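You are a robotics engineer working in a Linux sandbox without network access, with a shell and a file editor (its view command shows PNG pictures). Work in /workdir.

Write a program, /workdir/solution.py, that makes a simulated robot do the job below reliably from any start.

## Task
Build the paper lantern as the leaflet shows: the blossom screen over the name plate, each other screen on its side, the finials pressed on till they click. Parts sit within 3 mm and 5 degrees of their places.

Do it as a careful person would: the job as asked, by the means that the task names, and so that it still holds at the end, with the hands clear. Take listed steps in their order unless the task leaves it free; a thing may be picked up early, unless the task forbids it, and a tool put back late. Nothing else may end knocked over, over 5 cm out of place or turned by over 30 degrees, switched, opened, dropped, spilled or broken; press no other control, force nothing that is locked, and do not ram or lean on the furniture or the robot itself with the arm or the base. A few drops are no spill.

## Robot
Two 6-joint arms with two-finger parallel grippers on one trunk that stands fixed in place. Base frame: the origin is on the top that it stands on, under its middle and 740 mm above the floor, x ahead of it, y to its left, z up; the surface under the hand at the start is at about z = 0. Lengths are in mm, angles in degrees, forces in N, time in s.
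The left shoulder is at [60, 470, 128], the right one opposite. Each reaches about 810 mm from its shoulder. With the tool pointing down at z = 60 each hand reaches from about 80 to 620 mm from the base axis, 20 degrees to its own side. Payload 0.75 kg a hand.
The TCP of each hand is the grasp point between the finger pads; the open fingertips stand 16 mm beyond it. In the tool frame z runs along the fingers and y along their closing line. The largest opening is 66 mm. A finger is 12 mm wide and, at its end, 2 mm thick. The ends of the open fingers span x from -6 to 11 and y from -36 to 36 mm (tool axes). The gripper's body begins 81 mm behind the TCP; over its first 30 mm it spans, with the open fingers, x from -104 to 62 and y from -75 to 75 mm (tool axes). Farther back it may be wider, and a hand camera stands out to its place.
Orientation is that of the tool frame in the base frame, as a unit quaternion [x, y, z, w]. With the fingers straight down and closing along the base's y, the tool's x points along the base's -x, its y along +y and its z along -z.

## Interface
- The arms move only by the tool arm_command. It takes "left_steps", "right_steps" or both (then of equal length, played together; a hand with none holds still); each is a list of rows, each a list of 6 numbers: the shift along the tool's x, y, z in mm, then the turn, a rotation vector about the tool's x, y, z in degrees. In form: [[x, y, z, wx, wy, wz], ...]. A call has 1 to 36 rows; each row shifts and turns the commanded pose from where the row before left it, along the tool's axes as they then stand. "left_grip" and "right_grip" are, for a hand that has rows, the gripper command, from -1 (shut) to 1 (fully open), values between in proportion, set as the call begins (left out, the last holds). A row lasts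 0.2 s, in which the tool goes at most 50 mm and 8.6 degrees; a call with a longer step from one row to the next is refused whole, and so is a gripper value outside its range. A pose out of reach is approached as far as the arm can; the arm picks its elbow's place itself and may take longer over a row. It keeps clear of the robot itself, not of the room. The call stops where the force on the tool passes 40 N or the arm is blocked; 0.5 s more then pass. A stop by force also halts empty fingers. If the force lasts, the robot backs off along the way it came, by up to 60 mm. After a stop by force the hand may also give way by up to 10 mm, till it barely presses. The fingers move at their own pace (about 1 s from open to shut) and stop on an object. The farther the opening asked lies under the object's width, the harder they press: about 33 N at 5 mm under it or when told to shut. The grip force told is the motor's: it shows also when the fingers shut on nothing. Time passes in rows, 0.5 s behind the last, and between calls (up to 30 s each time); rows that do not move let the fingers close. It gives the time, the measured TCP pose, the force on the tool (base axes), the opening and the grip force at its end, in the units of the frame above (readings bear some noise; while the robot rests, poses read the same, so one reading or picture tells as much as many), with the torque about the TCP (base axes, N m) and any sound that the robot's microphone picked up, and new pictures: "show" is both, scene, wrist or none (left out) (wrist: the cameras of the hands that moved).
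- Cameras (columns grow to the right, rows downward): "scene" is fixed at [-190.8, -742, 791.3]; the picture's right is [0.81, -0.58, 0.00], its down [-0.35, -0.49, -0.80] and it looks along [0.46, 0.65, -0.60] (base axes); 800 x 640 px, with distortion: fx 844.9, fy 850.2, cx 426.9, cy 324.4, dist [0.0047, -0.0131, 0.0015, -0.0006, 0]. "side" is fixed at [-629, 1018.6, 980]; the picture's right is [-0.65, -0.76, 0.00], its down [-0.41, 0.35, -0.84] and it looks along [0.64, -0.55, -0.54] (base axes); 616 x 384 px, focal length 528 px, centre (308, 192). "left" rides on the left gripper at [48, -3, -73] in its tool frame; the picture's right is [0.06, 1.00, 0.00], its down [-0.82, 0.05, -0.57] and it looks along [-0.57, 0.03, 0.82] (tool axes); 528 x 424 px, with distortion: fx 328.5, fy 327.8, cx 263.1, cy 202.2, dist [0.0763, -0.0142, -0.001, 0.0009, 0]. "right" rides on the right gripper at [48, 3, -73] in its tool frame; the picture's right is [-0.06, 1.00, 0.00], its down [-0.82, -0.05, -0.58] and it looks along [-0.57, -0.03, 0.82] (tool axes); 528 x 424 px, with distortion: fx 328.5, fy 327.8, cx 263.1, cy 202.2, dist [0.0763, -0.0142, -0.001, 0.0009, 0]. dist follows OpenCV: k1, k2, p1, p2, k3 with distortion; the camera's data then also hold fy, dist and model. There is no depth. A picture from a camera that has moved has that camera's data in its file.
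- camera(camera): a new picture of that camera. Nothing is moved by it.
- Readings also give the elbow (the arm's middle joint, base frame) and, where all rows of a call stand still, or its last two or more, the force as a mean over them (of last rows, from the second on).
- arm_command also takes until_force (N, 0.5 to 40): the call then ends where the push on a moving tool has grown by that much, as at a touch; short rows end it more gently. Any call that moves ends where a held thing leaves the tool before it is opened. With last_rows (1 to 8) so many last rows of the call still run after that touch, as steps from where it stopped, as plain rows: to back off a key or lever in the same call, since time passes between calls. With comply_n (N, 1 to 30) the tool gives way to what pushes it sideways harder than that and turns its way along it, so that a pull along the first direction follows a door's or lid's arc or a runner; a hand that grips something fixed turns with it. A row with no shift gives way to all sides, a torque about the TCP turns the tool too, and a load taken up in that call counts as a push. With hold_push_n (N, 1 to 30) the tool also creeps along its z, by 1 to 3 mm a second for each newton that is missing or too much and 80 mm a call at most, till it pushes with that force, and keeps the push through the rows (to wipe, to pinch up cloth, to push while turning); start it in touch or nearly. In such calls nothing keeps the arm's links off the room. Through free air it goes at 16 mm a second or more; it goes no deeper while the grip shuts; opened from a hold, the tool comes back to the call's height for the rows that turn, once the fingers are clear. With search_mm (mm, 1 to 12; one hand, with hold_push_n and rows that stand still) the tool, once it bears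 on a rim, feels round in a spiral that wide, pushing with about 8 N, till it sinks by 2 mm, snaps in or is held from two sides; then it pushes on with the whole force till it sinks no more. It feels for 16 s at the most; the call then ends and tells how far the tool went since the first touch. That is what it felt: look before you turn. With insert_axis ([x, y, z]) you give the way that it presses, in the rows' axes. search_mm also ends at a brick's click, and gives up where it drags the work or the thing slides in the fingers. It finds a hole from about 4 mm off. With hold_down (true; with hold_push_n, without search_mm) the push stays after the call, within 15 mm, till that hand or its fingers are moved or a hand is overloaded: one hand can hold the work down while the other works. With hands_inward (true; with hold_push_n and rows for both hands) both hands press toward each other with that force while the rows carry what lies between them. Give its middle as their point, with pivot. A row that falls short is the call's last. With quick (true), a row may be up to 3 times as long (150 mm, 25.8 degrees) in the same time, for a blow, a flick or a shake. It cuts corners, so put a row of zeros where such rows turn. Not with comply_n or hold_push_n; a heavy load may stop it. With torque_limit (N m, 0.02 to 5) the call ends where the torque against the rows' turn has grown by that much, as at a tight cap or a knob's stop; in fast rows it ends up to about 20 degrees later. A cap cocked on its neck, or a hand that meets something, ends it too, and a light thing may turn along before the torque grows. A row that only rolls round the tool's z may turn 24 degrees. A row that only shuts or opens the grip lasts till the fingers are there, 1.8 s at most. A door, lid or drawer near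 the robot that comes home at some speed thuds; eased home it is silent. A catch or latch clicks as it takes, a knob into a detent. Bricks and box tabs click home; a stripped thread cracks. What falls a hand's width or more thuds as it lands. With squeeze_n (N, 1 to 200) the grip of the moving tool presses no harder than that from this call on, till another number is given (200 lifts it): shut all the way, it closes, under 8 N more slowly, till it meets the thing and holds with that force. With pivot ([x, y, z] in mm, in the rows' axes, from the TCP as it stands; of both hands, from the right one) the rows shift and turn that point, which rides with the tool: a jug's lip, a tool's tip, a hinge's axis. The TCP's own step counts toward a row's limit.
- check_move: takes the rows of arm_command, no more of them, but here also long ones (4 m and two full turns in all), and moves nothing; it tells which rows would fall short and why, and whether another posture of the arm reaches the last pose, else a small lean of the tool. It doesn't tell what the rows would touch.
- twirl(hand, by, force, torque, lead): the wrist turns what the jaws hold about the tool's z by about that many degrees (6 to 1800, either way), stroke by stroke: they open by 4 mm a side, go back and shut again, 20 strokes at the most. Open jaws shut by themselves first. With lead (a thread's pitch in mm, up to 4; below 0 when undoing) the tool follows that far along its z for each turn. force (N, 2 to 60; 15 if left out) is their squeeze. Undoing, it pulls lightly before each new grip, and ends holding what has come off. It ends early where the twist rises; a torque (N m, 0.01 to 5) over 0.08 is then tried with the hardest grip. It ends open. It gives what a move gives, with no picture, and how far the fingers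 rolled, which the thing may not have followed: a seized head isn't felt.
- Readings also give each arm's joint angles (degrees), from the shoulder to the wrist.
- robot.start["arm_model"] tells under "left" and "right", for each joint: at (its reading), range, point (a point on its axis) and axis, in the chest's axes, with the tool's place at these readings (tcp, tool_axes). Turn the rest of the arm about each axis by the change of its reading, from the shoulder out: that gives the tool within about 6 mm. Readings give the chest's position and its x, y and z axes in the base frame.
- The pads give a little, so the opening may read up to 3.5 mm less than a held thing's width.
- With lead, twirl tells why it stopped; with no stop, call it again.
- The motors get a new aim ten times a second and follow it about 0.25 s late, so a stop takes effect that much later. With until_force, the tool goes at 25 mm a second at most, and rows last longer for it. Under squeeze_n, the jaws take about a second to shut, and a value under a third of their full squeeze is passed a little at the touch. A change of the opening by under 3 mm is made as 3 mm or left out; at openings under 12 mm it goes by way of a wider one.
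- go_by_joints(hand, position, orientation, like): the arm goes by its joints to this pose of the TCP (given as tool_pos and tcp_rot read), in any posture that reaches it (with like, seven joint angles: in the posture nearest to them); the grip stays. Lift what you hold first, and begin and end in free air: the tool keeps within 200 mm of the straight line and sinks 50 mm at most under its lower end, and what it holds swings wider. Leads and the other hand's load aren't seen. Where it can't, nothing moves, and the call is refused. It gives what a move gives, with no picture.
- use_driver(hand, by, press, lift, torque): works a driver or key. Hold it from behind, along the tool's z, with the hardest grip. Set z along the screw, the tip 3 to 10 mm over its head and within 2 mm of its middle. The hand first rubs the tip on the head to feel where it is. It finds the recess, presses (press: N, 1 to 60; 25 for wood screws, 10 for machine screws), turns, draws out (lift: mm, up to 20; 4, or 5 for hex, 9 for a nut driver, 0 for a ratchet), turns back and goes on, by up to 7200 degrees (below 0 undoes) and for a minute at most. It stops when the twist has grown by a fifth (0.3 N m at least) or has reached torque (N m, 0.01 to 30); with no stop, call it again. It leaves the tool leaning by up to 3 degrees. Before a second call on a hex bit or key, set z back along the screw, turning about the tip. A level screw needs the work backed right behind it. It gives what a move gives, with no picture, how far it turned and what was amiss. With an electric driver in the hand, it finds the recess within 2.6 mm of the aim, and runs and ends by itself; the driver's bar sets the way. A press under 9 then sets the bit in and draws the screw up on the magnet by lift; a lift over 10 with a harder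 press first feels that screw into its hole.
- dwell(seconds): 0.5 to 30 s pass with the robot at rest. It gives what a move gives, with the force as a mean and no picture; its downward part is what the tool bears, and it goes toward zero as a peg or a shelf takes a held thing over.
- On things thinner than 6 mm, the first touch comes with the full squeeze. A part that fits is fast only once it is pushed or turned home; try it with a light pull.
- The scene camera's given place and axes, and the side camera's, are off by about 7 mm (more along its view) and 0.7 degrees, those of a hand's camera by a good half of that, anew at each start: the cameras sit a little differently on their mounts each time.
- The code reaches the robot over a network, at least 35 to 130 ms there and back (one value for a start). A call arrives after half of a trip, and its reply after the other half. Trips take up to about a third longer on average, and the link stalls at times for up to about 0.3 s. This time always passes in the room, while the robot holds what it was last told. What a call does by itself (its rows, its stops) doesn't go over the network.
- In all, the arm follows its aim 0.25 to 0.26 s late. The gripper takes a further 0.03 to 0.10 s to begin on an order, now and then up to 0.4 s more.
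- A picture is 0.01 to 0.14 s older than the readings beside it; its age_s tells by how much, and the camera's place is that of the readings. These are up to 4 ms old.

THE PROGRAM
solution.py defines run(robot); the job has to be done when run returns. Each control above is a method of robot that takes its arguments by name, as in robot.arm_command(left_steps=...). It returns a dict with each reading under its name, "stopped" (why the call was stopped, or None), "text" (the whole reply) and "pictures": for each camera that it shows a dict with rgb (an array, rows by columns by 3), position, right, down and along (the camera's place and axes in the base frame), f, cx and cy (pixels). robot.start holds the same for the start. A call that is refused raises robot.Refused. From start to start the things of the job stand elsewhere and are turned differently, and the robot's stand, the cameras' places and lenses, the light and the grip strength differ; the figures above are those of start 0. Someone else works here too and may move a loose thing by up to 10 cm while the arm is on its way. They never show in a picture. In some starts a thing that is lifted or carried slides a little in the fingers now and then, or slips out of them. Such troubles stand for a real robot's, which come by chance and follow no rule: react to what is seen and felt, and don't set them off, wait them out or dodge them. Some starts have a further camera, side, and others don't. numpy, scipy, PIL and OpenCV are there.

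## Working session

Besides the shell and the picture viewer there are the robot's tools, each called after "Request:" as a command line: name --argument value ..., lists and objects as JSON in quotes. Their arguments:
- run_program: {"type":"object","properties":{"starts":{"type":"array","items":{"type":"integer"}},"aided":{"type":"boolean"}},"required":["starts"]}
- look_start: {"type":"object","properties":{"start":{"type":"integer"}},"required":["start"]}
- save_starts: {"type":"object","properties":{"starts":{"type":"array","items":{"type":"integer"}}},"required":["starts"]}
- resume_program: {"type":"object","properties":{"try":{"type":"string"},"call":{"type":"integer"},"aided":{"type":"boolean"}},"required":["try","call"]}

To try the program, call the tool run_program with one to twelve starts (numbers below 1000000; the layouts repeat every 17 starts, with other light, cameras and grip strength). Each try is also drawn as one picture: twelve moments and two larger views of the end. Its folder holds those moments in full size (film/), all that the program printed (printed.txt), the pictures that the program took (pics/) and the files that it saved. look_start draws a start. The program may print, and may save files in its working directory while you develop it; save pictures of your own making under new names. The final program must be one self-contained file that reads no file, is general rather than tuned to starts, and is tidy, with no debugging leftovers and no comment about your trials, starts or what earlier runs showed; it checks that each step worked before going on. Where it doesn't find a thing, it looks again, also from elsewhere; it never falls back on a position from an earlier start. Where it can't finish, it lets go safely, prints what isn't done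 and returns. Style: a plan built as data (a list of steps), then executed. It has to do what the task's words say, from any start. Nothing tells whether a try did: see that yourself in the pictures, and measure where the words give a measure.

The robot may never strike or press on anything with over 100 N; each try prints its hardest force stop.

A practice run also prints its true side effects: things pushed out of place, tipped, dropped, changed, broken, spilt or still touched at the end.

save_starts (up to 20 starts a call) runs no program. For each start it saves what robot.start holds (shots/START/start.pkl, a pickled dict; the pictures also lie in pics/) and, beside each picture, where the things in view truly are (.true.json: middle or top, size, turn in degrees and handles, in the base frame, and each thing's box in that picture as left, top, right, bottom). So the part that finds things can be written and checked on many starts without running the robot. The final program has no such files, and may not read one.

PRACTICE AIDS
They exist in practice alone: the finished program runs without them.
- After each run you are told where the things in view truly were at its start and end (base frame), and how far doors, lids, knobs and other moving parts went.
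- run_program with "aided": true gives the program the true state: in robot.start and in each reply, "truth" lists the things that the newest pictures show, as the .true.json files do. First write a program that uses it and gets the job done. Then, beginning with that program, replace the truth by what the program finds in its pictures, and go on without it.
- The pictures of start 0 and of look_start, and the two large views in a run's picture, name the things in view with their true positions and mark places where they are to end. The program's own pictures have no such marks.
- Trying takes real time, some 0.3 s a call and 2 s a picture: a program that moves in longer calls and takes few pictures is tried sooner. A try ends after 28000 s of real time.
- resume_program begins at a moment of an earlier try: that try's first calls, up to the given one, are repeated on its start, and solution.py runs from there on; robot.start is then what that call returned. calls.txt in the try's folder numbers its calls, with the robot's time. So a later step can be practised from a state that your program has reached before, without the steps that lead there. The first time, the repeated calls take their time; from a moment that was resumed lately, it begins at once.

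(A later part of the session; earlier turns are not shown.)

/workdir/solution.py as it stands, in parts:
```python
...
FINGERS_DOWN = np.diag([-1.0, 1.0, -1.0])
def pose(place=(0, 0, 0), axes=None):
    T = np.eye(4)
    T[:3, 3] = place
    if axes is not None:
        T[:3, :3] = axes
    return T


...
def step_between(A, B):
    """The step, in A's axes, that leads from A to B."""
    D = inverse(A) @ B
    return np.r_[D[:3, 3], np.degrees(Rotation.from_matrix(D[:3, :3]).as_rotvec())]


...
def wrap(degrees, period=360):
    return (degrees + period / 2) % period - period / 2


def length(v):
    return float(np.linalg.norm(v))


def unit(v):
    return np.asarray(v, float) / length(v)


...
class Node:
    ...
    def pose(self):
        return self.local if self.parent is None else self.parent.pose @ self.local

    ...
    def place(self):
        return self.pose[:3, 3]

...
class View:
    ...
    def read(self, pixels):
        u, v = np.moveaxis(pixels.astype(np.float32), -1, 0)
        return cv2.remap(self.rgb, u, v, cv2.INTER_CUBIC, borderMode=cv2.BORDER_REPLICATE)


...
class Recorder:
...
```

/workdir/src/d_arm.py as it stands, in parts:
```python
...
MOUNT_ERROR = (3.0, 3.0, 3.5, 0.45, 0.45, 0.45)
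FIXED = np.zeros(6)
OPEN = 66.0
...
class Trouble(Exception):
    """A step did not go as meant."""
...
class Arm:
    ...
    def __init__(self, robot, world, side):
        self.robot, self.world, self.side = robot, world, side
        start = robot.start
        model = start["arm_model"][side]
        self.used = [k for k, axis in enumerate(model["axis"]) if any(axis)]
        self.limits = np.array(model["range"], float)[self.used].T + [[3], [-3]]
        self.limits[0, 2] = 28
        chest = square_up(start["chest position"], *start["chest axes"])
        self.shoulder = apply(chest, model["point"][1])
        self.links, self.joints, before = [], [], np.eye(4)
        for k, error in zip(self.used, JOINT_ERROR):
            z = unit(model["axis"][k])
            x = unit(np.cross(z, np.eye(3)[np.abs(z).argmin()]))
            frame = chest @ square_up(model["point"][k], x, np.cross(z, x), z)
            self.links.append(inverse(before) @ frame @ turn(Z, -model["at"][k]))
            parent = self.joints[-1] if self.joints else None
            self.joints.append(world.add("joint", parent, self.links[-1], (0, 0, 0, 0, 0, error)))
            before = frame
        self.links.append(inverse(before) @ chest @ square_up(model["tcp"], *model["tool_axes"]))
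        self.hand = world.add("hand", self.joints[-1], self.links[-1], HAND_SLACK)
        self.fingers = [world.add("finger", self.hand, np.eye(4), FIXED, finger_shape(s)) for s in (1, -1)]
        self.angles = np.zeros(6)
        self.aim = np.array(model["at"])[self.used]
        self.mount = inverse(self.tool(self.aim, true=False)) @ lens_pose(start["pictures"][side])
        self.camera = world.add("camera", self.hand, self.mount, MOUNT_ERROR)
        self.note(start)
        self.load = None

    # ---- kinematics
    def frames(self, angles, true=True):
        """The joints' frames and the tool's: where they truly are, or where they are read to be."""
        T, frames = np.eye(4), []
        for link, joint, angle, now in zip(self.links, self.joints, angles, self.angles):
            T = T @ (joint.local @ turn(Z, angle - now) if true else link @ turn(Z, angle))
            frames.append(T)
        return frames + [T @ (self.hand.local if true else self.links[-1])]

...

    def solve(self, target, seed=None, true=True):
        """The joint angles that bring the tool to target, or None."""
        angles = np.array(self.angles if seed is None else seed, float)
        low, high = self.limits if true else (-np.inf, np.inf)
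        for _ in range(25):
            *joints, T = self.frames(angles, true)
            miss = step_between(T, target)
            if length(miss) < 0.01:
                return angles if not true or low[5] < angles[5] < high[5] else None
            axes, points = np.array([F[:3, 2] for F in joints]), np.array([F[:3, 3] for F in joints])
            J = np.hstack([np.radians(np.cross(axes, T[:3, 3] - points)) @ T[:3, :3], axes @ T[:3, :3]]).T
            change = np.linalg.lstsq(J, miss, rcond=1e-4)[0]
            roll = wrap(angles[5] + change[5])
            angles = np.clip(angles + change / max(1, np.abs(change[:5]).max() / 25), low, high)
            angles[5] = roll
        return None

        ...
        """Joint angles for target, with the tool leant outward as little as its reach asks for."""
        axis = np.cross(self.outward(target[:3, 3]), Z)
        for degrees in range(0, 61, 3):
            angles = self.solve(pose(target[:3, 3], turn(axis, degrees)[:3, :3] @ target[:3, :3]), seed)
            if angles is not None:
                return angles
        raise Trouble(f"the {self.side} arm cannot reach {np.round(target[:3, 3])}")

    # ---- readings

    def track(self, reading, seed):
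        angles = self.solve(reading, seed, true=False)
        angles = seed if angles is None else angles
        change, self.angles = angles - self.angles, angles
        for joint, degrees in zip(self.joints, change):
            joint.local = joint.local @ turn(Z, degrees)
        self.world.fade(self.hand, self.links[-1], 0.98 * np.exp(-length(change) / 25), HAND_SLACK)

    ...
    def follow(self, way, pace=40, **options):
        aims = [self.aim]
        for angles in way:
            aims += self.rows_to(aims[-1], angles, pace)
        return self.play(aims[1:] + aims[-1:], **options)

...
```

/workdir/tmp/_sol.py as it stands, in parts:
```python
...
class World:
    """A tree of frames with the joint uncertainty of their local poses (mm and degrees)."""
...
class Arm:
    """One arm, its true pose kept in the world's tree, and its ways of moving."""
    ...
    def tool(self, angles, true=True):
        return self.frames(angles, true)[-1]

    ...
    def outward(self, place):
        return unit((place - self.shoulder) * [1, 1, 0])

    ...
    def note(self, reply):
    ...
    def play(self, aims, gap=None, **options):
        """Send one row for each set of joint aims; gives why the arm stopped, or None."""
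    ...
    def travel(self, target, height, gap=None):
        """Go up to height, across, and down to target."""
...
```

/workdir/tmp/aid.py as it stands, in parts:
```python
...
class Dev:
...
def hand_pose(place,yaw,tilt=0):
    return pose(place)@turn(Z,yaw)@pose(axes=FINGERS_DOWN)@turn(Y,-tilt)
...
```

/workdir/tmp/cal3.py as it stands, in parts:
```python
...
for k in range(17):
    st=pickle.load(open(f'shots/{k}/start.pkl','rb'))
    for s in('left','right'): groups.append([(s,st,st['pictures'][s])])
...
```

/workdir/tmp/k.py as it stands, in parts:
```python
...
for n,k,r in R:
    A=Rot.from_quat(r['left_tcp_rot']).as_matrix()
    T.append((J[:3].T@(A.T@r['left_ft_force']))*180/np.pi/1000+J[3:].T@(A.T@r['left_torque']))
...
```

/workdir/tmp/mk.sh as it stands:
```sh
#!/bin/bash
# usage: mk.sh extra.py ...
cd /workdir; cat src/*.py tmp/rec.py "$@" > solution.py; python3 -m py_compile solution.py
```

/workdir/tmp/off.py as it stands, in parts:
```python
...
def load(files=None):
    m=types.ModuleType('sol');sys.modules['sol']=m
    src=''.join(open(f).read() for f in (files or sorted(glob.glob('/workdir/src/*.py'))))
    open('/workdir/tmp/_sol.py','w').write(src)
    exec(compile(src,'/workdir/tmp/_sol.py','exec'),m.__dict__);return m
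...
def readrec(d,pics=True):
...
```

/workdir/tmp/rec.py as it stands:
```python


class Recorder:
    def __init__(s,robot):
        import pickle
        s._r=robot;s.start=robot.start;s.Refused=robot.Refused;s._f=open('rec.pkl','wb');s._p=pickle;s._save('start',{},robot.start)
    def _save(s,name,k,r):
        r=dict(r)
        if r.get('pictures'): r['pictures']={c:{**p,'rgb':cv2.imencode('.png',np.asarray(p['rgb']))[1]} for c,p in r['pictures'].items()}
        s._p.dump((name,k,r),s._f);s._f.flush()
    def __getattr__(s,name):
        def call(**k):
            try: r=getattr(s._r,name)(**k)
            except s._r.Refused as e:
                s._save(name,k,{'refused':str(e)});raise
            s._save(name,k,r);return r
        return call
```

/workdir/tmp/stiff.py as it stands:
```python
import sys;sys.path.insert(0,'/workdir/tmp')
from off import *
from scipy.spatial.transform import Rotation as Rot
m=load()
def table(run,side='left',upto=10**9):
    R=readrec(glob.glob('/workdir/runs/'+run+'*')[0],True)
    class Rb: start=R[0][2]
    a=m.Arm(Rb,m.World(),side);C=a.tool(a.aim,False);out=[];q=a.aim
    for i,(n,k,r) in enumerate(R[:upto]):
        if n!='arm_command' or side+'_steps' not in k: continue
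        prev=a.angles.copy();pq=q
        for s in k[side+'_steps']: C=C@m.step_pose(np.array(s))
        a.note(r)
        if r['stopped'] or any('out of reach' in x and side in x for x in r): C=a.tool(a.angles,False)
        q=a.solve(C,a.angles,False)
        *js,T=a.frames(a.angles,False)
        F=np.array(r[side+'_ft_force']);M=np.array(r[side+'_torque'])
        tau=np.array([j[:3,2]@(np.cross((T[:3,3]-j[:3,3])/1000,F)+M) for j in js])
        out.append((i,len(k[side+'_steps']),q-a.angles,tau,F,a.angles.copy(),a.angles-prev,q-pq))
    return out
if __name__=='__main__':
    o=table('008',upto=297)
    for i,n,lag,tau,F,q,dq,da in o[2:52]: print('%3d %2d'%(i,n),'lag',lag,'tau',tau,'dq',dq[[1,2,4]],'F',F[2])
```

```bash
cd /workdir; cat > tmp/stiff2.py <<'EOF'
from stiff import *
R=readrec('/workdir/runs/008_start1',True)
class Rb: start=R[0][2]
a=m.Arm(Rb,m.World(),'left')
o=table('008',upto=297)
for i,n,lag,tau,F,q,dq,da in o[7:17]+o[23:33]+o[39:47]:
    C=a.tool(q+lag,False);T=a.tool(q,False);P=a.tool(q+lag-da,False);u=a.outward(T[:3,3]);B=np.array([u,np.cross(m.Z,u),m.Z])
    print('%3d %2d'%(i,n),'q',q[[1,2,4]],'da',da[[1,2,4]],'dq',dq[[1,2,4]],'lag',lag[[1,2,4]],'cmdmove',B@(C-P)[:3,3],'err',B@(T-C)[:3,3],'F',B@F)
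EOF
python3 tmp/stiff2.py; python3 - <<'EOF'
import pickle,numpy as np
np.set_printoptions(precision=2,suppress=True,linewidth=200)
J,out=pickle.load(open('/workdir/runs/006_start1/fr.pkl','rb'))
Ji=np.linalg.inv(J)
for j in (1,2,4):
    print('joint',j)
    for tag,dq,e,q in out:
        if tag=='j%d'%j: print('%.2f:%s'%(dq[j],(Ji@e)[[1,2,4]]),end=' ')
    print()
EOF
```

```text
 18  6 q [-15.67 124.08  72.35] da [-2.49 -4.32  6.32] dq [-1.7  -3.4   5.85] lag [-0.34 -0.79  0.38] cmdmove [ 1.01  1.89 32.49] err [-2.61  0.7  -5.45] F [ 0.49 -0.5  -2.6 ]
 20 28 q [24.65 69.08 88.08] da [ 39.01 -53.26  14.61] dq [ 40.31 -55.01  15.72] lag [-1.64  0.96 -0.73] cmdmove [218.98 -70.5   21.3 ] err [ 2.03  0.7  -8.44] F [5.79 0.21 0.2 ]
 24  2 q [23.03 72.38 85.14] da [-1.64  3.01 -2.78] dq [-1.62  3.3  -2.94] lag [-1.66  0.67 -0.58] cmdmove [-2.86 -1.52 -2.27] err [  1.49   0.96 -10.07] F [6.02 0.21 0.6 ]
 27  3 q [22.69 73.72 83.81] da [ 0.01  0.77 -0.91] dq [-0.34  1.34 -1.32] lag [-1.31  0.1  -0.17] cmdmove [ 0.17  0.17 -4.09] err [  0.4   -0.41 -10.19] F [ 6.04 -0.13  0.1 ]
 30  3 q [22.6  74.02 83.31] da [ 0.47  0.03 -0.34] dq [-0.08  0.31 -0.51] lag [-0.76 -0.18 -0.  ] cmdmove [ 1.32  1.03 -3.94] err [-0.42  0.81 -7.15] F [ 0.4   0.69 -1.  ]
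 33  4 q [22.53 74.51 82.38] da [ 0.68  0.64 -0.97] dq [-0.07  0.48 -0.92] lag [-0.   -0.03 -0.05] cmdmove [ 1.04 -1.33 -8.89] err [-0.26  2.02 -0.16] F [ 1.19 -0.34  0.6 ]
 36  3 q [22.63 75.06 81.59] da [ 0.2   0.79 -1.01] dq [ 0.1   0.55 -0.8 ] lag [ 0.1   0.21 -0.26] cmdmove [ 0.29  0.24 -5.76] err [-0.03  1.48  1.9 ] F [1.42 0.45 1.4 ]
 39  3 q [22.4  75.55 80.64] da [ 0.27  0.96 -1.24] dq [-0.23  0.49 -0.95] lag [ 0.6   0.68 -0.55] cmdmove [ 0.26 -0.11 -7.19] err [0.9  1.25 8.48] F [ 0.63  0.1  13.7 ]
 42  3 q [21.78 76.55 78.88] da [-0.35  1.78 -2.18] dq [-0.62  1.   -1.76] lag [ 0.87  1.46 -0.98] cmdmove [-0.2  -0.08 -6.26] err [ 2.84 -0.24 14.74] F [ 0.07 -0.27 18.2 ]
 45  6 q [22.31 78.02 77.86] da [ 0. -0.  0.] dq [ 0.53  1.47 -1.02] lag [ 0.34 -0.01  0.04] cmdmove [ 0. -0.  0.] err [0.09 0.19 2.74] F [ 0.57 -0.21  1.1 ]
 57  6 q [-23.52 131.    73.34] da [-2.81 -4.25  6.5 ] dq [-1.84 -3.57  6.3 ] lag [-0.54 -0.58  0.21] cmdmove [-0.17  1.35 31.77] err [-2.07  0.66 -4.95] F [-0.13  0.34 -3.3 ]
 59 28 q [13.51 85.36 82.41] da [ 36.92 -44.92   8.56] dq [ 37.03 -45.63   9.08] lag [-0.65  0.13 -0.31] cmdmove [212.17 -72.02  21.94] err [-0.14 -0.9  -4.09] F [2.56 0.65 0.6 ]
 63  3 q [13.46 86.86 80.43] da [-0.43  1.86 -2.25] dq [-0.05  1.5  -1.98] lag [-1.03  0.49 -0.58] cmdmove [-0.34  3.15 -6.39] err [ 0.58 -0.43 -5.1 ] F [ 3.72 -0.42  0.9 ]
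 66  3 q [13.34 88.52 78.62] da [-0.21  1.3  -1.35] dq [-0.13  1.66 -1.81] lag [-1.11  0.14 -0.12] cmdmove [-1.14 -0.42 -5.19] err [ 0.54  0.22 -7.51] F [ 3.41 -0.44  1.  ]
 69  2 q [13.32 88.76 78.29] da [-0.01  0.3  -0.33] dq [-0.02  0.24 -0.33] lag [-1.1   0.2  -0.12] cmdmove [-0.19 -0.54 -1.52] err [ 0.79  0.94 -7.09] F [3.79 0.18 1.3 ]
 72  3 q [13.35 89.5  77.29] da [ 0.27  0.92 -1.13] dq [ 0.03  0.74 -0.99] lag [-0.85  0.37 -0.26] cmdmove [-0.15 -0.51 -6.71] err [ 0.98  1.23 -4.38] F [ 3.16 -0.58  1.  ]
 75  3 q [13.28 90.19 76.57] da [ 0.23  0.83 -1.04] dq [-0.06  0.68 -0.73] lag [-0.55  0.53 -0.58] cmdmove [-0.18  0.12 -5.96] err [ 0.5   0.99 -1.42] F [ 0.77 -0.22  1.9 ]
 78  3 q [13.29 91.1  75.42] da [ 0.35  0.88 -1.24] dq [ 0.01  0.91 -1.14] lag [-0.21  0.49 -0.68] cmdmove [ 0.19  0.32 -7.01] err [-0.03  0.56  0.89] F [-1.06 -0.43  1.8 ]
 81  3 q [13.41 92.03 74.23] da [ 0.31  0.73 -1.05] dq [ 0.12  0.93 -1.19] lag [-0.02  0.29 -0.53] cmdmove [ 0.12  0.04 -5.96] err [-0.5   0.4   1.25] F [-0.63 -0.03  2.  ]
 84  6 q [13.46 92.14 73.82] da [ 0. -0.  0.] dq [ 0.05  0.11 -0.41] lag [-0.07  0.18 -0.13] cmdmove [-0.  0. -0.] err [0.38 0.57 0.35] F [-0.62 -0.35  1.6 ]
 96  6 q [-22.68 130.1   73.34] da [-2.61 -4.59  6.56] dq [-2.15 -3.48  5.97] lag [ 0.01 -0.87  0.41] cmdmove [ 1.5   1.27 32.91] err [-2.94 -0.28 -4.3 ] F [ 0.33 -0.14 -2.7 ]
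 98 36 q [ 2.08 92.95 85.41] da [ 24.47 -36.04  11.47] dq [ 24.76 -37.15  12.07] lag [-0.28  0.24 -0.19] cmdmove [150.4  -63.1   57.63] err [ 0.64 -0.15 -0.53] F [ 2.51 -0.28  0.9 ]
 99  3 q [ 2.24 98.9  78.6 ] da [ 0.96  5.71 -6.67] dq [ 0.16  5.95 -6.81] lag [ 0.52 -0.   -0.05] cmdmove [ -0.05  -0.   -35.76] err [-0.53 -0.04  3.32] F [ 0.29 -0.12  1.5 ]
103  5 q [ 3.71 99.91 76.94] da [ 0.95  1.65 -2.18] dq [ 1.47  1.01 -1.67] lag [-0.    0.64 -0.57] cmdmove [  0.42   0.22 -14.49] err [ 1.03 -0.23  3.21] F [0.27 0.17 2.  ]
106  3 q [  3.7  101.54  75.19] da [-0.18  1.36 -1.56] dq [-0.01  1.63 -1.75] lag [-0.17  0.37 -0.38] cmdmove [-1.17  0.17 -5.72] err [ 0.5  -0.41  0.73] F [ 0.5  -0.03  1.6 ]
109  2 q [  3.67 102.16  74.46] da [-0.02  0.39 -0.61] dq [-0.03  0.62 -0.72] lag [-0.16  0.14 -0.26] cmdmove [ 0.2   0.05 -1.85] err [-0.19  0.21 -0.32] F [1.76 0.22 1.5 ]
112  3 q [  3.7  102.52  73.62] da [ 0.3   0.52 -0.95] dq [ 0.03  0.36 -0.84] lag [ 0.11  0.3  -0.37] cmdmove [ 0.82 -0.45 -4.51] err [0.16 1.12 2.2 ] F [ 1.8  -0.34  1.3 ]
115  3 q [  3.78 103.39  72.57] da [ 0.3   0.8  -1.12] dq [ 0.08  0.87 -1.05] lag [ 0.33  0.23 -0.44] cmdmove [-0.09  0.05 -5.94] err [-0.42  0.58  3.24] F [0.57 0.83 2.2 ]
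joint 1
0.10:[ 0.08  0.12 -0.1 ] 0.20:[ 0.14  0.18 -0.15] 0.30:[ 0.14  0.18 -0.15] 0.40:[ 0.22  0.12 -0.08] 0.50:[ 0.23  0.14 -0.1 ] 0.60:[ 0.24  0.16 -0.14] 0.70:[ 0.22  0.25 -0.3 ] 0.80:[ 0.61  0.23 -0.17] 0.90:[ 0.61  0.24 -0.17] 1.00:[ 0.61  0.29 -0.23] 1.10:[ 0.66  0.24 -0.13] 1.20:[ 0.65  0.28 -0.26] 1.10:[ 0.63  0.34 -0.3 ] 1.00:[ 0.63  0.38 -0.34] 0.90:[ 0.7   0.32 -0.24] 0.80:[ 0.56  0.57 -0.35] 0.70:[ 0.61  0.48 -0.06] 0.60:[ 0.62  0.45 -0.04] 0.50:[0.66 0.38 0.14] 0.40:[0.68 0.36 0.05] 0.30:[0.73 0.24 0.12] 0.20:[0.7  0.25 0.08] 0.10:[0.68 0.26 0.04] 0.00:[0.68 0.24 0.06] -0.10:[0.7  0.18 0.1 ] -0.20:[0.65 0.27 0.  ] -0.30:[ 0.58  0.32 -0.08] -0.40:[ 0.58  0.29 -0.04] -0.50:[0.55 0.25 0.02] -0.60:[0.49 0.12 0.17] -0.70:[0.47 0.13 0.18] -0.80:[0.44 0.11 0.23] -0.90:[0.4  0.1  0.28] -1.00:[-0.11  0.12 -0.06] -1.10:[-0.13  0.13 -0.04] -1.20:[-0.13  0.11 -0.02] -0.60:[-0.12  0.06 -0.04] 0.00:[-0.16  0.11  0.06] 
joint 2
0.15:[-0.12  0.08  0.1 ] 0.30:[-0.24  0.44 -0.14] 0.45:[-0.2   0.46 -0.05] 0.60:[-0.21  0.59 -0.12] 0.75:[-0.16  0.65 -0.07] 0.90:[-0.13  0.92 -0.21] 1.05:[-0.08  0.89 -0.14] 1.20:[-0.01  1.05 -0.01] 1.35:[-0.01  1.07 -0.03] 1.50:[-0.08  1.35 -0.08] 1.65:[-0.    1.69 -0.14] 1.80:[ 0.01  1.7  -0.11] 1.65:[ 0.01  1.71 -0.13] 1.50:[0.05 1.68 0.07] 1.35:[0.09 1.64 0.13] 1.20:[0.1  1.53 0.23] 1.05:[0.06 1.52 0.17] 0.90:[0.06 1.19 0.14] 0.75:[0.1  0.97 0.06] 0.60:[0.11 0.76 0.26] 0.45:[0.21 0.64 0.03] 0.30:[0.21 0.62 0.05] 0.15:[0.19 0.56 0.02] 0.00:[0.15 0.49 0.09] -0.15:[0.13 0.47 0.07] -0.30:[0.17 0.08 0.12] -0.45:[ 0.21 -0.1   0.21] -0.60:[ 0.2  -0.11  0.18] -0.75:[ 0.2  -0.31  0.21] -0.90:[ 0.26 -0.67  0.26] -1.05:[ 0.23 -0.7   0.23] -1.20:[ 0.18 -0.89  0.15] -1.35:[ 0.2  -1.15  0.24] -1.50:[ 0.19 -1.11  0.16] -1.65:[ 0.17 -1.13  0.15] -1.80:[ 0.28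 -1.54  0.34] -0.90:[ 0.3  -1.56  0.35] 0.00:[ 0.29 -0.4   0.22] 
joint 4
0.20:[ 0.18 -0.04  0.22] 0.40:[ 0.23 -0.09  0.64] 0.60:[ 0.23 -0.09  0.64] 0.80:[ 0.17 -0.02  0.83] 1.00:[ 0.18 -0.03  0.88] 1.20:[ 0.16 -0.    1.08] 1.40:[ 0.24 -0.08  1.49] 1.60:[ 0.21 -0.05  1.49] 1.80:[ 0.18 -0.02  1.74] 2.00:[ 0.22 -0.1   2.19] 2.20:[ 0.22 -0.1   2.19] 2.40:[ 0.22 -0.08  2.43] 2.20:[ 0.24 -0.11  2.54] 2.00:[ 0.26 -0.15  2.56] 1.80:[ 0.29 -0.19  2.26] 1.60:[ 0.29 -0.19  2.26] 1.40:[ 0.25 -0.14  1.89] 1.20:[ 0.21 -0.09  1.78] 1.00:[ 0.27 -0.14  1.67] 0.80:[ 0.27 -0.14  1.52] 0.60:[ 0.24 -0.1   1.15] 0.40:[ 0.21 -0.07  0.74] 0.20:[ 0.31 -0.18  0.74] 0.00:[ 0.27 -0.11  0.36] -0.20:[ 0.23 -0.04  0.22] -0.40:[ 0.23 -0.06  0.24] -0.60:[ 0.15  0.04 -0.14] -0.80:[ 0.26 -0.1  -0.31] -1.00:[ 0.26 -0.1  -0.31] -1.20:[ 0.21 -0.01 -0.71] -1.40:[ 0.25 -0.11 -0.81] -1.60:[ 0.24 -0.08 -0.97] -1.80:[ 0.28 -0.16 -1.09] -2.00:[ 0.33 -0.24 -1.32] -2.20:[ 0.25 -0.1  -1.89] -2.40:[ 0.26 -0.11 -1.88] -1.20:[ 0.23 -0.09 -1.1 ] 0.00:[ 0.21 -0.03 -0.22] 
```

```bash
cd /workdir; cat > tmp/e4.py <<'EOF'
import pickle,time
def run(robot):
    d=Dev(robot);L,R,w=d.left,d.right,d.world;out=[]
    R.travel(hand_pose((350,-480,250),0),250)
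    rng=np.random.default_rng(1)
    P=[((200,330,230),0,0),((300,250,230),-40,0),((240,130,230),-60,0),((280,40,200),-90,0),((400,100,120),-40,0),((420,130,70),-60,0),((250,-60,200),-90,30),((230,40,260),-170,25),((380,200,130),-90,10)]
    for k,(p,yaw,tilt) in enumerate(P):
        L.travel(hand_pose(p,yaw,tilt),250);q=L.aim.copy()
        for rep in range(2):
            s=rng.choice([-1,1],6)
            for sg in(1,-1):
                L.play([q-sg*s*1.5]*2)
                for seq in([-.8,0,.6,1,1.3,1.5],[1.7,1.8],[2.,2.1]):
                    b=L.angles.copy();L.play([q+sg*s*f for f in seq]);out.append((k,len(seq),sg*s,L.angles.copy(),L.aim-L.angles,L.angles-b,np.array(robot.start and 0)))
        if k in(2,3):
            for t in(1,2,4,8,16,30):
                L.note(robot.dwell(seconds=t));print(k,t,sg*s,L.aim-L.angles)
    pickle.dump(out,open('lag.pkl','wb'))
EOF
tmp/mk.sh tmp/aid.py tmp/e4.py
```

```text
(no output)
```

Request:
run_program --starts '[1,4,8]' --aided true

```text
start 1: the program crashed; ended at 335 s after 159 calls; force stops 0; side effects: none; picture: runs/010_start1/film.png
truly, at the start (base frame, mm): lantern base middle [234.0, 127.0, 54.0], turned -90.0 degrees; grooved post middle [185.0, 342.0, 81.0], turned -90.0 degrees; grooved post middle [245.0, 342.0, 81.0], turned 0.0 degrees; grooved post middle [185.0, 287.0, 81.0], turned -90.0 degrees; grooved post middle [245.0, 287.0, 81.0], turned 180.0 degrees; pink blossom screen middle [250.0, -95.0, 59.0], turned -90.0 degrees; green bamboo screen middle [150.0, -95.0, 59.0], turned -90.0 degrees; red leaf screen middle [300.0, -95.0, 59.0], turned -90.0 degrees; blue snowflake screen middle [200.0, -95.0, 59.0], turned -90.0 degrees; crown frame middle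 [379.0, 315.0, 16.0], turned -93.0 degrees; finial middle [152.0, -219.0, 16.0], turned 174.0 degrees; finial middle [187.0, -282.0, 16.0], turned 174.0 degrees; finial middle [318.0, -196.0, 16.0], turned -179.0 degrees; finial middle [298.0, -292.0, 16.0], turned -167.0 degrees; lantern leaflet middle [606.0, 540.0, 133.0], turned -89.0 degrees
truly, at the end (base frame, mm): lantern base middle [234.0, 127.0, 54.0], turned -90.0 degrees; grooved post middle [185.0, 342.0, 81.0], turned -90.0 degrees; grooved post middle [245.0, 342.0, 81.0], turned 0.0 degrees; grooved post middle [185.0, 287.0, 81.0], turned -90.0 degrees; grooved post middle [245.0, 287.0, 81.0], turned 180.0 degrees; pink blossom screen middle [250.0, -95.0, 59.0], turned -90.0 degrees; green bamboo screen middle [150.0, -95.0, 59.0], turned -90.0 degrees; red leaf screen middle [300.0, -95.0, 59.0], turned -90.0 degrees; blue snowflake screen middle [200.0, -95.0, 59.0], turned -90.0 degrees; crown frame middle [379.0, 315.0, 16.0], turned -93.0 degrees; finial middle [152.0, -219.0, 16.0], turned 174.0 degrees; finial middle [187.0, -282.0, 16.0], turned 174.0 degrees; finial middle [298.0, -292.0, 16.0], turned -167.0 degrees; lantern leaflet middle [606.0, 540.0, 133.0], turned -89.0 degrees
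left mount [ 49.69  -2.43 -71.61]
right mount [ 46.51   4.08 -73.56]
2 1 [ 1  1 -1  1  1  1] [-0.11  0.38 -0.69  0.83  0.36 -0.26]
2 2 [ 1  1 -1  1  1  1] [-0.14  0.38 -0.67  0.83  0.34 -0.29]
2 4 [ 1  1 -1  1  1  1] [-0.23  0.11 -0.38  0.82 -0.09 -0.39]
2 8 [ 1  1 -1  1  1  1] [-0.23  0.09 -0.28  0.79 -0.02 -0.38]
2 16 [ 1  1 -1  1  1  1] [-0.27 -0.06 -0.1   0.79 -0.04 -0.42]
2 30 [ 1  1 -1  1  1  1] [-0.26 -0.17 -0.06  0.72 -0.07 -0.42]
3 1 [ 1  1  1  1  1 -1] [ 0.09  0.1   0.03  0.65  0.25 -0.4 ]
3 2 [ 1  1  1  1  1 -1] [ 0.08  0.06 -0.18  0.7   0.24 -0.07]
3 4 [ 1  1  1  1  1 -1] [ 0.08 -0.04 -0.17  0.67  0.22 -0.08]
3 8 [ 1  1  1  1  1 -1] [ 0.05 -0.18 -0.07  0.63  0.16 -0.12]
3 16 [ 1  1  1  1  1 -1] [-0.01 -0.25 -0.2   0.7   0.22 -0.17]
3 30 [ 1  1  1  1  1 -1] [-0.01 -0.38 -0.16  0.66  0.2  -0.16]
Traceback (most recent call last):
  File "solution.py", line 759, in run
    L.play([q-sg*s*1.5]*2)
    ~~~~~~^^^^^^^^^^^^^^^^
  File "solution.py", line 637, in play
    reply = self.robot.arm_command(**options)
Refused: row 1 steps farther than a row can; nothing moved

start 4: the program crashed; ended at 329 s after 159 calls; force stops 0; side effects: none; picture: runs/010_start4/film.png
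truly, at the start (base frame, mm): lantern base middle [244.0, 111.0, 54.0], turned -108.0 degrees; grooved post middle [185.0, 342.0, 81.0], turned -90.0 degrees; grooved post middle [245.0, 342.0, 81.0], turned 0.0 degrees; grooved post middle [185.0, 287.0, 81.0], turned -90.0 degrees; grooved post middle [245.0, 287.0, 81.0], turned 180.0 degrees; pink blossom screen middle [250.0, -95.0, 59.0], turned -90.0 degrees; green bamboo screen middle [150.0, -95.0, 59.0], turned -90.0 degrees; red leaf screen middle [300.0, -95.0, 59.0], turned -90.0 degrees; blue snowflake screen middle [200.0, -95.0, 59.0], turned -90.0 degrees; crown frame middle [401.0, 343.0, 16.0], turned -90.0 degrees; finial middle [334.0, -103.0, 16.0], turned -164.0 degrees; finial middle [86.0, -267.0, 16.0], turned -154.0 degrees; finial middle [277.0, -186.0, 16.0], turned -148.0 degrees; finial middle [335.0, -237.0, 16.0], turned 159.0 degrees; lantern leaflet middle [594.0, 537.0, 133.0], turned -90.0 degrees
truly, at the end (base frame, mm): lantern base middle [244.0, 111.0, 54.0], turned -108.0 degrees; grooved post middle [185.0, 342.0, 81.0], turned -90.0 degrees; grooved post middle [245.0, 342.0, 81.0], turned 0.0 degrees; grooved post middle [185.0, 287.0, 81.0], turned -90.0 degrees; grooved post middle [245.0, 287.0, 81.0], turned 180.0 degrees; pink blossom screen middle [250.0, -95.0, 59.0], turned -90.0 degrees; green bamboo screen middle [150.0, -95.0, 59.0], turned -90.0 degrees; red leaf screen middle [300.0, -95.0, 59.0], turned -90.0 degrees; blue snowflake screen middle [200.0, -95.0, 59.0], turned -90.0 degrees; crown frame middle [401.0, 343.0, 16.0], turned -90.0 degrees; finial middle [334.0, -103.0, 16.0], turned -164.0 degrees; finial middle [86.0, -267.0, 16.0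], turned -154.0 degrees; finial middle [277.0, -186.0, 16.0], turned -148.0 degrees; finial middle [335.0, -237.0, 16.0], turned 159.0 degrees; lantern leaflet middle [594.0, 537.0, 133.0], turned -90.0 degrees
left mount [ 47.58  -3.1  -74.62]
right mount [ 45.86  -1.45 -77.39]
2 1 [ 1  1 -1  1  1  1] [ 0.03  0.35 -0.55  0.58  0.28 -0.03]
2 2 [ 1  1 -1  1  1  1] [ 0.01  0.29 -0.44  0.58  0.23 -0.05]
2 4 [ 1  1 -1  1  1  1] [-0.04  0.24 -0.31  0.58  0.16 -0.1 ]
2 8 [ 1  1 -1  1  1  1] [-0.08  0.16 -0.22  0.58  0.15 -0.09]
2 16 [ 1  1 -1  1  1  1] [-0.12  0.03 -0.2   0.51  0.15 -0.13]
2 30 [ 1  1 -1  1  1  1] [-0.17 -0.1  -0.12  0.55  0.05 -0.07]
3 1 [ 1  1  1  1  1 -1] [ 0.    0.11 -0.01  0.54 -0.05 -0.33]
3 2 [ 1  1  1  1  1 -1] [ 0.    0.11 -0.03  0.54 -0.03 -0.33]
3 4 [ 1  1  1  1  1 -1] [-0.03 -0.03  0.12  0.61 -0.18 -0.36]
3 8 [ 1  1  1  1  1 -1] [-0.02 -0.12  0.16  0.58 -0.24 -0.35]
3 16 [ 1  1  1  1  1 -1] [-0.05 -0.26  0.17  0.65 -0.25 -0.38]
3 30 [ 1  1  1  1  1 -1] [-0.11 -0.52  0.37  0.69 -0.45 -0.27]
Traceback (most recent call last):
  File "solution.py", line 759, in run
    L.play([q-sg*s*1.5]*2)
    ~~~~~~^^^^^^^^^^^^^^^^
  File "solution.py", line 637, in play
    reply = self.robot.arm_command(**options)
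Refused: row 1 steps farther than a row can; nothing moved

start 8: the program crashed; ended at 324 s after 159 calls; force stops 0; side effects: none; picture: runs/010_start8/film.png
truly, at the start (base frame, mm): lantern base middle [225.0, 116.0, 54.0], turned -99.0 degrees; grooved post middle [185.0, 342.0, 81.0], turned -90.0 degrees; grooved post middle [245.0, 342.0, 81.0], turned 0.0 degrees; grooved post middle [185.0, 287.0, 81.0], turned -90.0 degrees; grooved post middle [245.0, 287.0, 81.0], turned 180.0 degrees; pink blossom screen middle [250.0, -95.0, 59.0], turned -90.0 degrees; green bamboo screen middle [150.0, -95.0, 59.0], turned -90.0 degrees; red leaf screen middle [300.0, -95.0, 59.0], turned -90.0 degrees; blue snowflake screen middle [200.0, -95.0, 59.0], turned -90.0 degrees; crown frame middle [396.0, 330.0, 16.0], turned -87.0 degrees; finial middle [310.0, -245.0, 16.0], turned 174.0 degrees; finial middle [105.0, -168.0, 16.0], turned -170.0 degrees; finial middle [265.0, -191.0, 16.0], turned 169.0 degrees; finial middle [204.0, -215.0, 16.0], turned -175.0 degrees; lantern leaflet middle [609.0, 540.0, 133.0], turned -90.0 degrees
truly, at the end (base frame, mm): lantern base middle [225.0, 116.0, 54.0], turned -99.0 degrees; grooved post middle [185.0, 342.0, 81.0], turned -90.0 degrees; grooved post middle [245.0, 342.0, 81.0], turned 0.0 degrees; grooved post middle [185.0, 287.0, 81.0], turned -90.0 degrees; grooved post middle [245.0, 287.0, 81.0], turned 180.0 degrees; pink blossom screen middle [250.0, -95.0, 59.0], turned -90.0 degrees; green bamboo screen middle [150.0, -95.0, 59.0], turned -90.0 degrees; red leaf screen middle [300.0, -95.0, 59.0], turned -90.0 degrees; blue snowflake screen middle [200.0, -95.0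, 59.0], turned -90.0 degrees; crown frame middle [396.0, 330.0, 16.0], turned -87.0 degrees; finial middle [310.0, -245.0, 16.0], turned 174.0 degrees; finial middle [105.0, -168.0, 16.0], turned -170.0 degrees; finial middle [265.0, -191.0, 16.0], turned 169.0 degrees; finial middle [204.0, -215.0, 16.0], turned -175.0 degrees; lantern leaflet middle [609.0, 540.0, 133.0], turned -90.0 degrees
left mount [ 41.4   -0.67 -72.04]
right mount [ 48.64   3.71 -73.26]
2 1 [ 1  1 -1  1  1  1] [-0.18  0.14 -0.51  0.7   0.23 -0.23]
2 2 [ 1  1 -1  1  1  1] [-0.21  0.11 -0.46  0.7   0.21 -0.26]
2 4 [ 1  1 -1  1  1  1] [-0.22  0.03 -0.31  0.7   0.14 -0.27]
2 8 [ 1  1 -1  1  1  1] [-0.2  -0.09 -0.09  0.7   0.04 -0.25]
2 16 [ 1  1 -1  1  1  1] [-0.17 -0.12 -0.11  0.61  0.16 -0.23]
2 30 [ 1  1 -1  1  1  1] [-0.22 -0.27 -0.09  0.63  0.13 -0.28]
3 1 [ 1  1  1  1  1 -1] [-0.17 -0.14  0.3   0.93  0.01 -0.32]
3 2 [ 1  1  1  1  1 -1] [-0.16 -0.08  0.11  0.89  0.03 -0.31]
3 4 [ 1  1  1  1  1 -1] [-0.22 -0.21  0.2   0.96 -0.08 -0.36]
3 8 [ 1  1  1  1  1 -1] [-0.21 -0.4   0.35  0.89 -0.26 -0.36]
3 16 [ 1  1  1  1  1 -1] [-0.24 -0.39  0.09  0.86 -0.11 -0.3 ]
3 30 [ 1  1  1  1  1 -1] [-0.34 -0.62  0.26  1.02 -0.23 -0.47]
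Traceback (most recent call last):
  File "solution.py", line 759, in run
    L.play([q-sg*s*1.5]*2)
    ~~~~~~^^^^^^^^^^^^^^^^
  File "solution.py", line 637, in play
    reply = self.robot.arm_command(**options)
Refused: row 1 steps farther than a row can; nothing moved
```

```bash
cd /workdir; python3 - <<'EOF'
import pickle
for k in range(17):
    s=pickle.load(open(f'shots/{k}/start.pkl','rb'));print(k,s['left_tool_pos'],s['left_tcp_rot'],s['right_tool_pos'],s['right_tcp_rot'],s['chest position'],s['chest axes'][0])
s=open('/workdir/src/d_arm.py').read()
old=s[s.index('    def solve(self'):s.index('    # ---- readings')]
new='''    def nearest(self, target, seed=None, true=True):
        """The joint angles that bring the tool to target's place, turned from it as little as the limits ask."""
        angles = np.array(self.angles if seed is None else seed, float)
        low, high = self.limits if true else np.full((2, 6), np.inf) * [[-1], [1]]
        weight = np.array([1, 1, 1, 0.2, 0.2, 0.2])
        for _ in range(40):
            *joints, T = self.frames(angles, true)
            miss = step_between(T, target)
            axes, points = np.array([F[:3, 2] for F in joints]), np.array([F[:3, 3] for F in joints])
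            J = np.hstack([np.radians(np.cross(axes, T[:3, 3] - points)) @ T[:3, :3], axes @ T[:3, :3]]).T
            free = np.ones(6, bool)
            for _ in range(3):
                change = np.linalg.lstsq(weight[:, None] * J * free, weight * miss, rcond=1e-5)[0]
                stuck = ((angles <= low) & (change < -1e-6)) | ((angles >= high) & (change > 1e-6))
                if not stuck[:5].any():
                    break
                free[:5] &= ~stuck[:5]
            roll = wrap(angles[5] + change[5])
            angles = np.clip(angles + change / max(1, np.abs(change[:5]).max() / 20), low, high)
            angles[5] = roll
            if length(change) < 0.01:
                break
        return np.clip(angles, low, high)

    def strain(self, target):
        """By how many degrees the tool has to lean away from target to get to its place."""
        miss = step_between(self.tool(self.nearest(target, READY)), target)
        return length(miss[3:]) if length(miss[:3]) < 2 else np.inf

    def within_reach(self, target, seed=None):
        angles = self.nearest(target, seed)
        if length(self.tool(angles)[:3, 3] - target[:3, 3]) > 2:
            raise Trouble(f"the {self.side} arm cannot reach {np.round(target[:3, 3])}")
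        return angles

    def outward(self, place):
        return unit((place - self.shoulder) * [1, 1, 0])

'''
s=s.replace(old,new)
s=s.replace('''        angles = self.solve(reading, seed, true=False)
        angles = seed if angles is None else angles
''','''        angles = self.nearest(reading, seed, true=False)
''')
s=s.replace('''        self.limits[0, 2] = 28
''','''        self.limits[1, 0], self.limits[0, 2] = MOST_SWING, LEAST_BEND
''')
s=s.replace('''FIXED = np.zeros(6)''','''MOST_SWING, LEAST_BEND = 75.5, 30.0                 # the waist clears the body, the elbow stays bent
READY = np.array([45.0, 0, 90, 0, 90, 0])
FIXED = np.zeros(6)''')
s=s.replace('''        self.note(start)
''','''        self.note(start)
        self.aim = self.nearest(pose(self.hand.place, FINGERS_DOWN), true=False)
''')
open('/workdir/src/d_arm.py','w').write(s)
EOF
cat > tmp/e4.py <<'EOF'
import pickle,time
def run(robot):
    robot=Recorder(robot);d=Dev(robot);L,R,w=d.left,d.right,d.world;out=[]
    R.travel(hand_pose((350,-480,250),0),250)
    rng=np.random.default_rng(1)
    P=[((200,330,230),0,0),((300,250,230),-40,0),((240,130,230),-60,0),((280,60,200),-90,0),((430,100,120),-40,0),((430,130,70),-60,0),((250,-60,200),-90,30),((230,40,260),-170,25),((380,200,130),-90,10)]
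    for k,(p,yaw,tilt) in enumerate(P):
        L.travel(hand_pose(p,yaw,tilt),250);q=L.aim.copy()
        for rep in range(2):
            s=rng.choice([-1,1],6)
            for sg in(1,-1):
                L.follow([q-sg*s*1.5])
                for seq in([-.8,0,.6,1,1.3,1.5],[1.7,1.8],[2.,2.1]):
                    b=L.angles.copy();L.play([q+sg*s*f for f in seq]);out.append((k,len(seq),sg*s,L.angles.copy(),L.aim-L.angles,L.angles-b))
        pickle.dump(out,open('lag.pkl','wb'))
EOF
tmp/mk.sh tmp/aid.py tmp/e4.py; python3 - <<'EOF'
import sys;sys.path.insert(0,'/workdir/tmp')
from off import *
m=load(['solution.py'])
class R: start=pickle.load(open('shots/1/start.pkl','rb'))
d=m.Dev(R);L=d.left
for p,y,t in [((150,-95,104),-90,25),((150,-145,104),-90,30),((150,-145,260),-90,30),((312,-10,290),-90,0),((106,-10,125),-90,0),((200,330,230),170,0),((200,330,230),140,0),((700,-300,100),0,0)]:
    T=m.hand_pose(p,y,t);t0=time.time();q=L.nearest(T);print(q,m.step_between(L.tool(q),T),round(time.time()-t0,4))
EOF
```

```text
0 [274.4, 316.3, 337.0] [0.0, 1.0, 0.004, -0.004] [395.6, -470.6, 203.6] [-0.002, 1.0, -0.002, -0.007] [0.1, -0.0, 128.1] [1.0, 0.0, 0.0]
1 [412.3, 386.2, 246.8] [0.001, 1.0, 0.003, -0.007] [288.7, -0.9, 223.7] [-0.003, 1.0, -0.007, -0.003] [0.1, -0.2, 128.0] [1.0, -0.0004, 0.0]
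2 [366.8, 385.2, 247.5] [0.001, 1.0, 0.003, -0.007] [288.7, 2.3, 223.9] [-0.002, 1.0, -0.006, -0.004] [-0.0, -0.1, 128.1] [1.0, -0.0004, 0.0]
3 [365.3, 201.8, 225.4] [0.003, 1.0, 0.005, -0.003] [350.2, -46.3, 223.4] [-0.001, 1.0, -0.008, -0.005] [-0.1, -0.3, 128.1] [1.0, -0.0004, 0.0]
4 [363.8, 310.0, 273.6] [0.001, 1.0, 0.004, -0.006] [288.9, -2.6, 223.4] [-0.002, 1.0, -0.008, -0.004] [0.0, -0.1, 128.1] [1.0, -0.0004, 0.0]
5 [298.0, 293.3, 329.0] [0.001, 1.0, 0.004, -0.006] [395.7, -469.3, 203.7] [0.001, 1.0, 0.0, -0.007] [-0.1, 0.1, 128.0] [1.0, 0.0, 0.0]
6 [319.3, 269.8, 252.7] [0.002, 1.0, 0.004, -0.005] [286.1, -39.0, 252.9] [-0.001, 1.0, -0.008, -0.004] [-0.1, -0.2, 127.9] [1.0, -0.0004, 0.0]
7 [346.6, 367.2, 269.9] [0.0, 1.0, 0.002, -0.007] [395.6, -469.7, 203.7] [-0.003, 1.0, -0.002, -0.006] [-0.1, 0.1, 127.9] [1.0, 0.0, 0.0]
8 [364.1, 414.0, 276.7] [0.001, 1.0, 0.0, -0.006] [289.3, -2.7, 223.3] [-0.001, 1.0, -0.008, -0.004] [0.0, 0.1, 128.1] [1.0, -0.0004, 0.0]
9 [290.7, 301.4, 302.6] [0.001, 1.0, 0.003, -0.005] [288.4, -7.3, 223.5] [-0.002, 1.0, -0.008, -0.004] [-0.1, 0.0, 128.2] [1.0, -0.0004, 0.0]
10 [397.6, 403.6, 250.1] [0.001, 1.0, 0.003, -0.007] [286.5, -30.6, 223.9] [-0.002, 1.0, -0.008, -0.004] [-0.0, 0.0, 128.0] [1.0, -0.0004, 0.0]
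11 [301.3, 184.6, 267.3] [0.002, 1.0, 0.006, -0.005] [347.7, -60.2, 224.3] [-0.002, 1.0, -0.006, -0.006] [-0.1, 0.1, 128.0] [1.0, -0.0004, 0.0]
12 [378.4, 325.2, 283.9] [0.001, 1.0, 0.003, -0.006] [278.8, -73.0, 263.4] [-0.003, 1.0, -0.007, -0.004] [-0.1, -0.0, 128.2] [1.0, -0.0004, 0.0]
13 [347.7, 413.3, 295.1] [0.0, 1.0, 0.002, -0.006] [288.1, -13.6, 223.2] [-0.002, 1.0, -0.009, -0.004] [-0.3, -0.1, 128.1] [1.0, -0.0004, 0.0]
14 [338.4, 348.1, 283.1] [0.0, 1.0, 0.003, -0.005] [395.8, -469.3, 203.6] [0.0, 1.0, 0.0, -0.006] [-0.1, 0.1, 128.1] [1.0, 0.0, 0.0]
15 [269.4, 230.2, 323.1] [0.002, 1.0, 0.005, -0.004] [351.4, -35.8, 224.1] [-0.002, 1.0, -0.007, -0.004] [-0.0, 0.1, 127.9] [1.0, -0.0004, 0.0]
16 [296.3, 295.6, 315.1] [0.001, 1.0, 0.003, -0.005] [395.7, -470.5, 203.6] [0.001, 1.0, -0.001, -0.006] [-0.1, -0.0, 128.0] [1.0, 0.0, 0.0]
left mount [ 49.69  -2.43 -71.61]
right mount [ 46.51   4.08 -73.56]
[ 75.5   29.84  75.5   20.12  52.17 -25.9 ] [-0.03 -0.11  0.03 -9.45  2.21  0.01] 0.0026
[ 75.5   38.04  63.34  25.01  52.22 -28.62] [ -0.03  -0.14   0.05 -12.05   2.7    0.01] 0.0023
[ 75.5   40.08  30.    19.86  79.61 -15.98] [ -0.05  -0.13   0.05 -11.68   4.36   0.01] 0.0028
[ 62.31  33.32  30.    -0.02  99.51 -27.73] [-0.17  0.09 -0.07  8.   15.25 -0.  ] 0.0021
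[ 75.5   25.48  76.7   22.65  78.78 -19.18] [ -0.06  -0.25   0.1  -21.5    5.55   0.01] 0.0027
[  45.02  -30.73  118.16   -0.03   92.54 -145.01] [-0. -0.  0. -0.  0.  0.] 0.0015
[  45.    -30.73  118.16   -0.     92.53 -172.  ] [-0.   -0.    0.    0.   -0.    3.03] 0.0015
[  48.03   67.     30.     86.66   -2.4  -104.77] [-12.02 -54.74 204.67 -20.52  84.5  -51.91] 0.009
```

Request:
run_program --starts '[1,4]' --aided true

```text
start 1: the program ran to its end; ended at 216 s after 154 calls; force stops 0; side effects: none; picture: runs/011_start1/film.png
truly, at the start (base frame, mm): lantern base middle [234.0, 127.0, 54.0], turned -90.0 degrees; grooved post middle [185.0, 342.0, 81.0], turned -90.0 degrees; grooved post middle [245.0, 342.0, 81.0], turned 0.0 degrees; grooved post middle [185.0, 287.0, 81.0], turned -90.0 degrees; grooved post middle [245.0, 287.0, 81.0], turned 180.0 degrees; pink blossom screen middle [250.0, -95.0, 59.0], turned -90.0 degrees; green bamboo screen middle [150.0, -95.0, 59.0], turned -90.0 degrees; red leaf screen middle [300.0, -95.0, 59.0], turned -90.0 degrees; blue snowflake screen middle [200.0, -95.0, 59.0], turned -90.0 degrees; crown frame middle [379.0, 315.0, 16.0], turned -93.0 degrees; finial middle [152.0, -219.0, 16.0], turned 174.0 degrees; finial middle [187.0, -282.0, 16.0], turned 174.0 degrees; finial middle [318.0, -196.0, 16.0], turned -179.0 degrees; finial middle [298.0, -292.0, 16.0], turned -167.0 degrees; lantern leaflet middle [606.0, 540.0, 133.0], turned -89.0 degrees
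truly, at the end (base frame, mm): lantern base middle [234.0, 127.0, 54.0], turned -90.0 degrees; grooved post middle [185.0, 342.0, 81.0], turned -90.0 degrees; grooved post middle [245.0, 342.0, 81.0], turned 0.0 degrees; grooved post middle [185.0, 287.0, 81.0], turned -90.0 degrees; grooved post middle [245.0, 287.0, 81.0], turned 180.0 degrees; pink blossom screen middle [250.0, -95.0, 59.0], turned -90.0 degrees; green bamboo screen middle [150.0, -95.0, 59.0], turned -90.0 degrees; red leaf screen middle [300.0, -95.0, 59.0], turned -90.0 degrees; blue snowflake screen middle [200.0, -95.0, 59.0], turned -90.0 degrees; crown frame middle [379.0, 315.0, 16.0], turned -93.0 degrees; finial middle [152.0, -219.0, 16.0], turned 174.0 degrees; finial middle [187.0, -282.0, 16.0], turned 174.0 degrees; finial middle [298.0, -292.0, 16.0], turned -167.0 degrees; lantern leaflet middle [606.0, 540.0, 133.0], turned -89.0 degrees
left mount [ 49.69  -2.43 -71.61]
right mount [ 46.51   4.08 -73.56]

start 4: the program ran to its end; ended at 211 s after 154 calls; force stops 0; side effects: none; picture: runs/011_start4/film.png
truly, at the start (base frame, mm): lantern base middle [244.0, 111.0, 54.0], turned -108.0 degrees; grooved post middle [185.0, 342.0, 81.0], turned -90.0 degrees; grooved post middle [245.0, 342.0, 81.0], turned 0.0 degrees; grooved post middle [185.0, 287.0, 81.0], turned -90.0 degrees; grooved post middle [245.0, 287.0, 81.0], turned 180.0 degrees; pink blossom screen middle [250.0, -95.0, 59.0], turned -90.0 degrees; green bamboo screen middle [150.0, -95.0, 59.0], turned -90.0 degrees; red leaf screen middle [300.0, -95.0, 59.0], turned -90.0 degrees; blue snowflake screen middle [200.0, -95.0, 59.0], turned -90.0 degrees; crown frame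 middle [401.0, 343.0, 16.0], turned -90.0 degrees; finial middle [334.0, -103.0, 16.0], turned -164.0 degrees; finial middle [86.0, -267.0, 16.0], turned -154.0 degrees; finial middle [277.0, -186.0, 16.0], turned -148.0 degrees; finial middle [335.0, -237.0, 16.0], turned 159.0 degrees; lantern leaflet middle [594.0, 537.0, 133.0], turned -90.0 degrees
truly, at the end (base frame, mm): lantern base middle [244.0, 111.0, 54.0], turned -108.0 degrees; grooved post middle [185.0, 342.0, 81.0], turned -90.0 degrees; grooved post middle [245.0, 342.0, 81.0], turned 0.0 degrees; grooved post middle [185.0, 287.0, 81.0], turned -90.0 degrees; grooved post middle [245.0, 287.0, 81.0], turned 180.0 degrees; pink blossom screen middle [250.0, -95.0, 59.0], turned -90.0 degrees; green bamboo screen middle [150.0, -95.0, 59.0], turned -90.0 degrees; red leaf screen middle [300.0, -95.0, 59.0], turned -90.0 degrees; blue snowflake screen middle [200.0, -95.0, 59.0], turned -90.0 degrees; crown frame middle [401.0, 343.0, 16.0], turned -90.0 degrees; finial middle [334.0, -103.0, 16.0], turned -164.0 degrees; finial middle [86.0, -267.0, 16.0], turned -154.0 degrees; finial middle [277.0, -186.0, 16.0], turned -148.0 degrees; finial middle [335.0, -237.0, 16.0], turned 159.0 degrees; lantern leaflet middle [594.0, 537.0, 133.0], turned -90.0 degrees
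left mount [ 47.58  -3.1  -74.62]
right mount [ 45.86  -1.45 -77.39]
```

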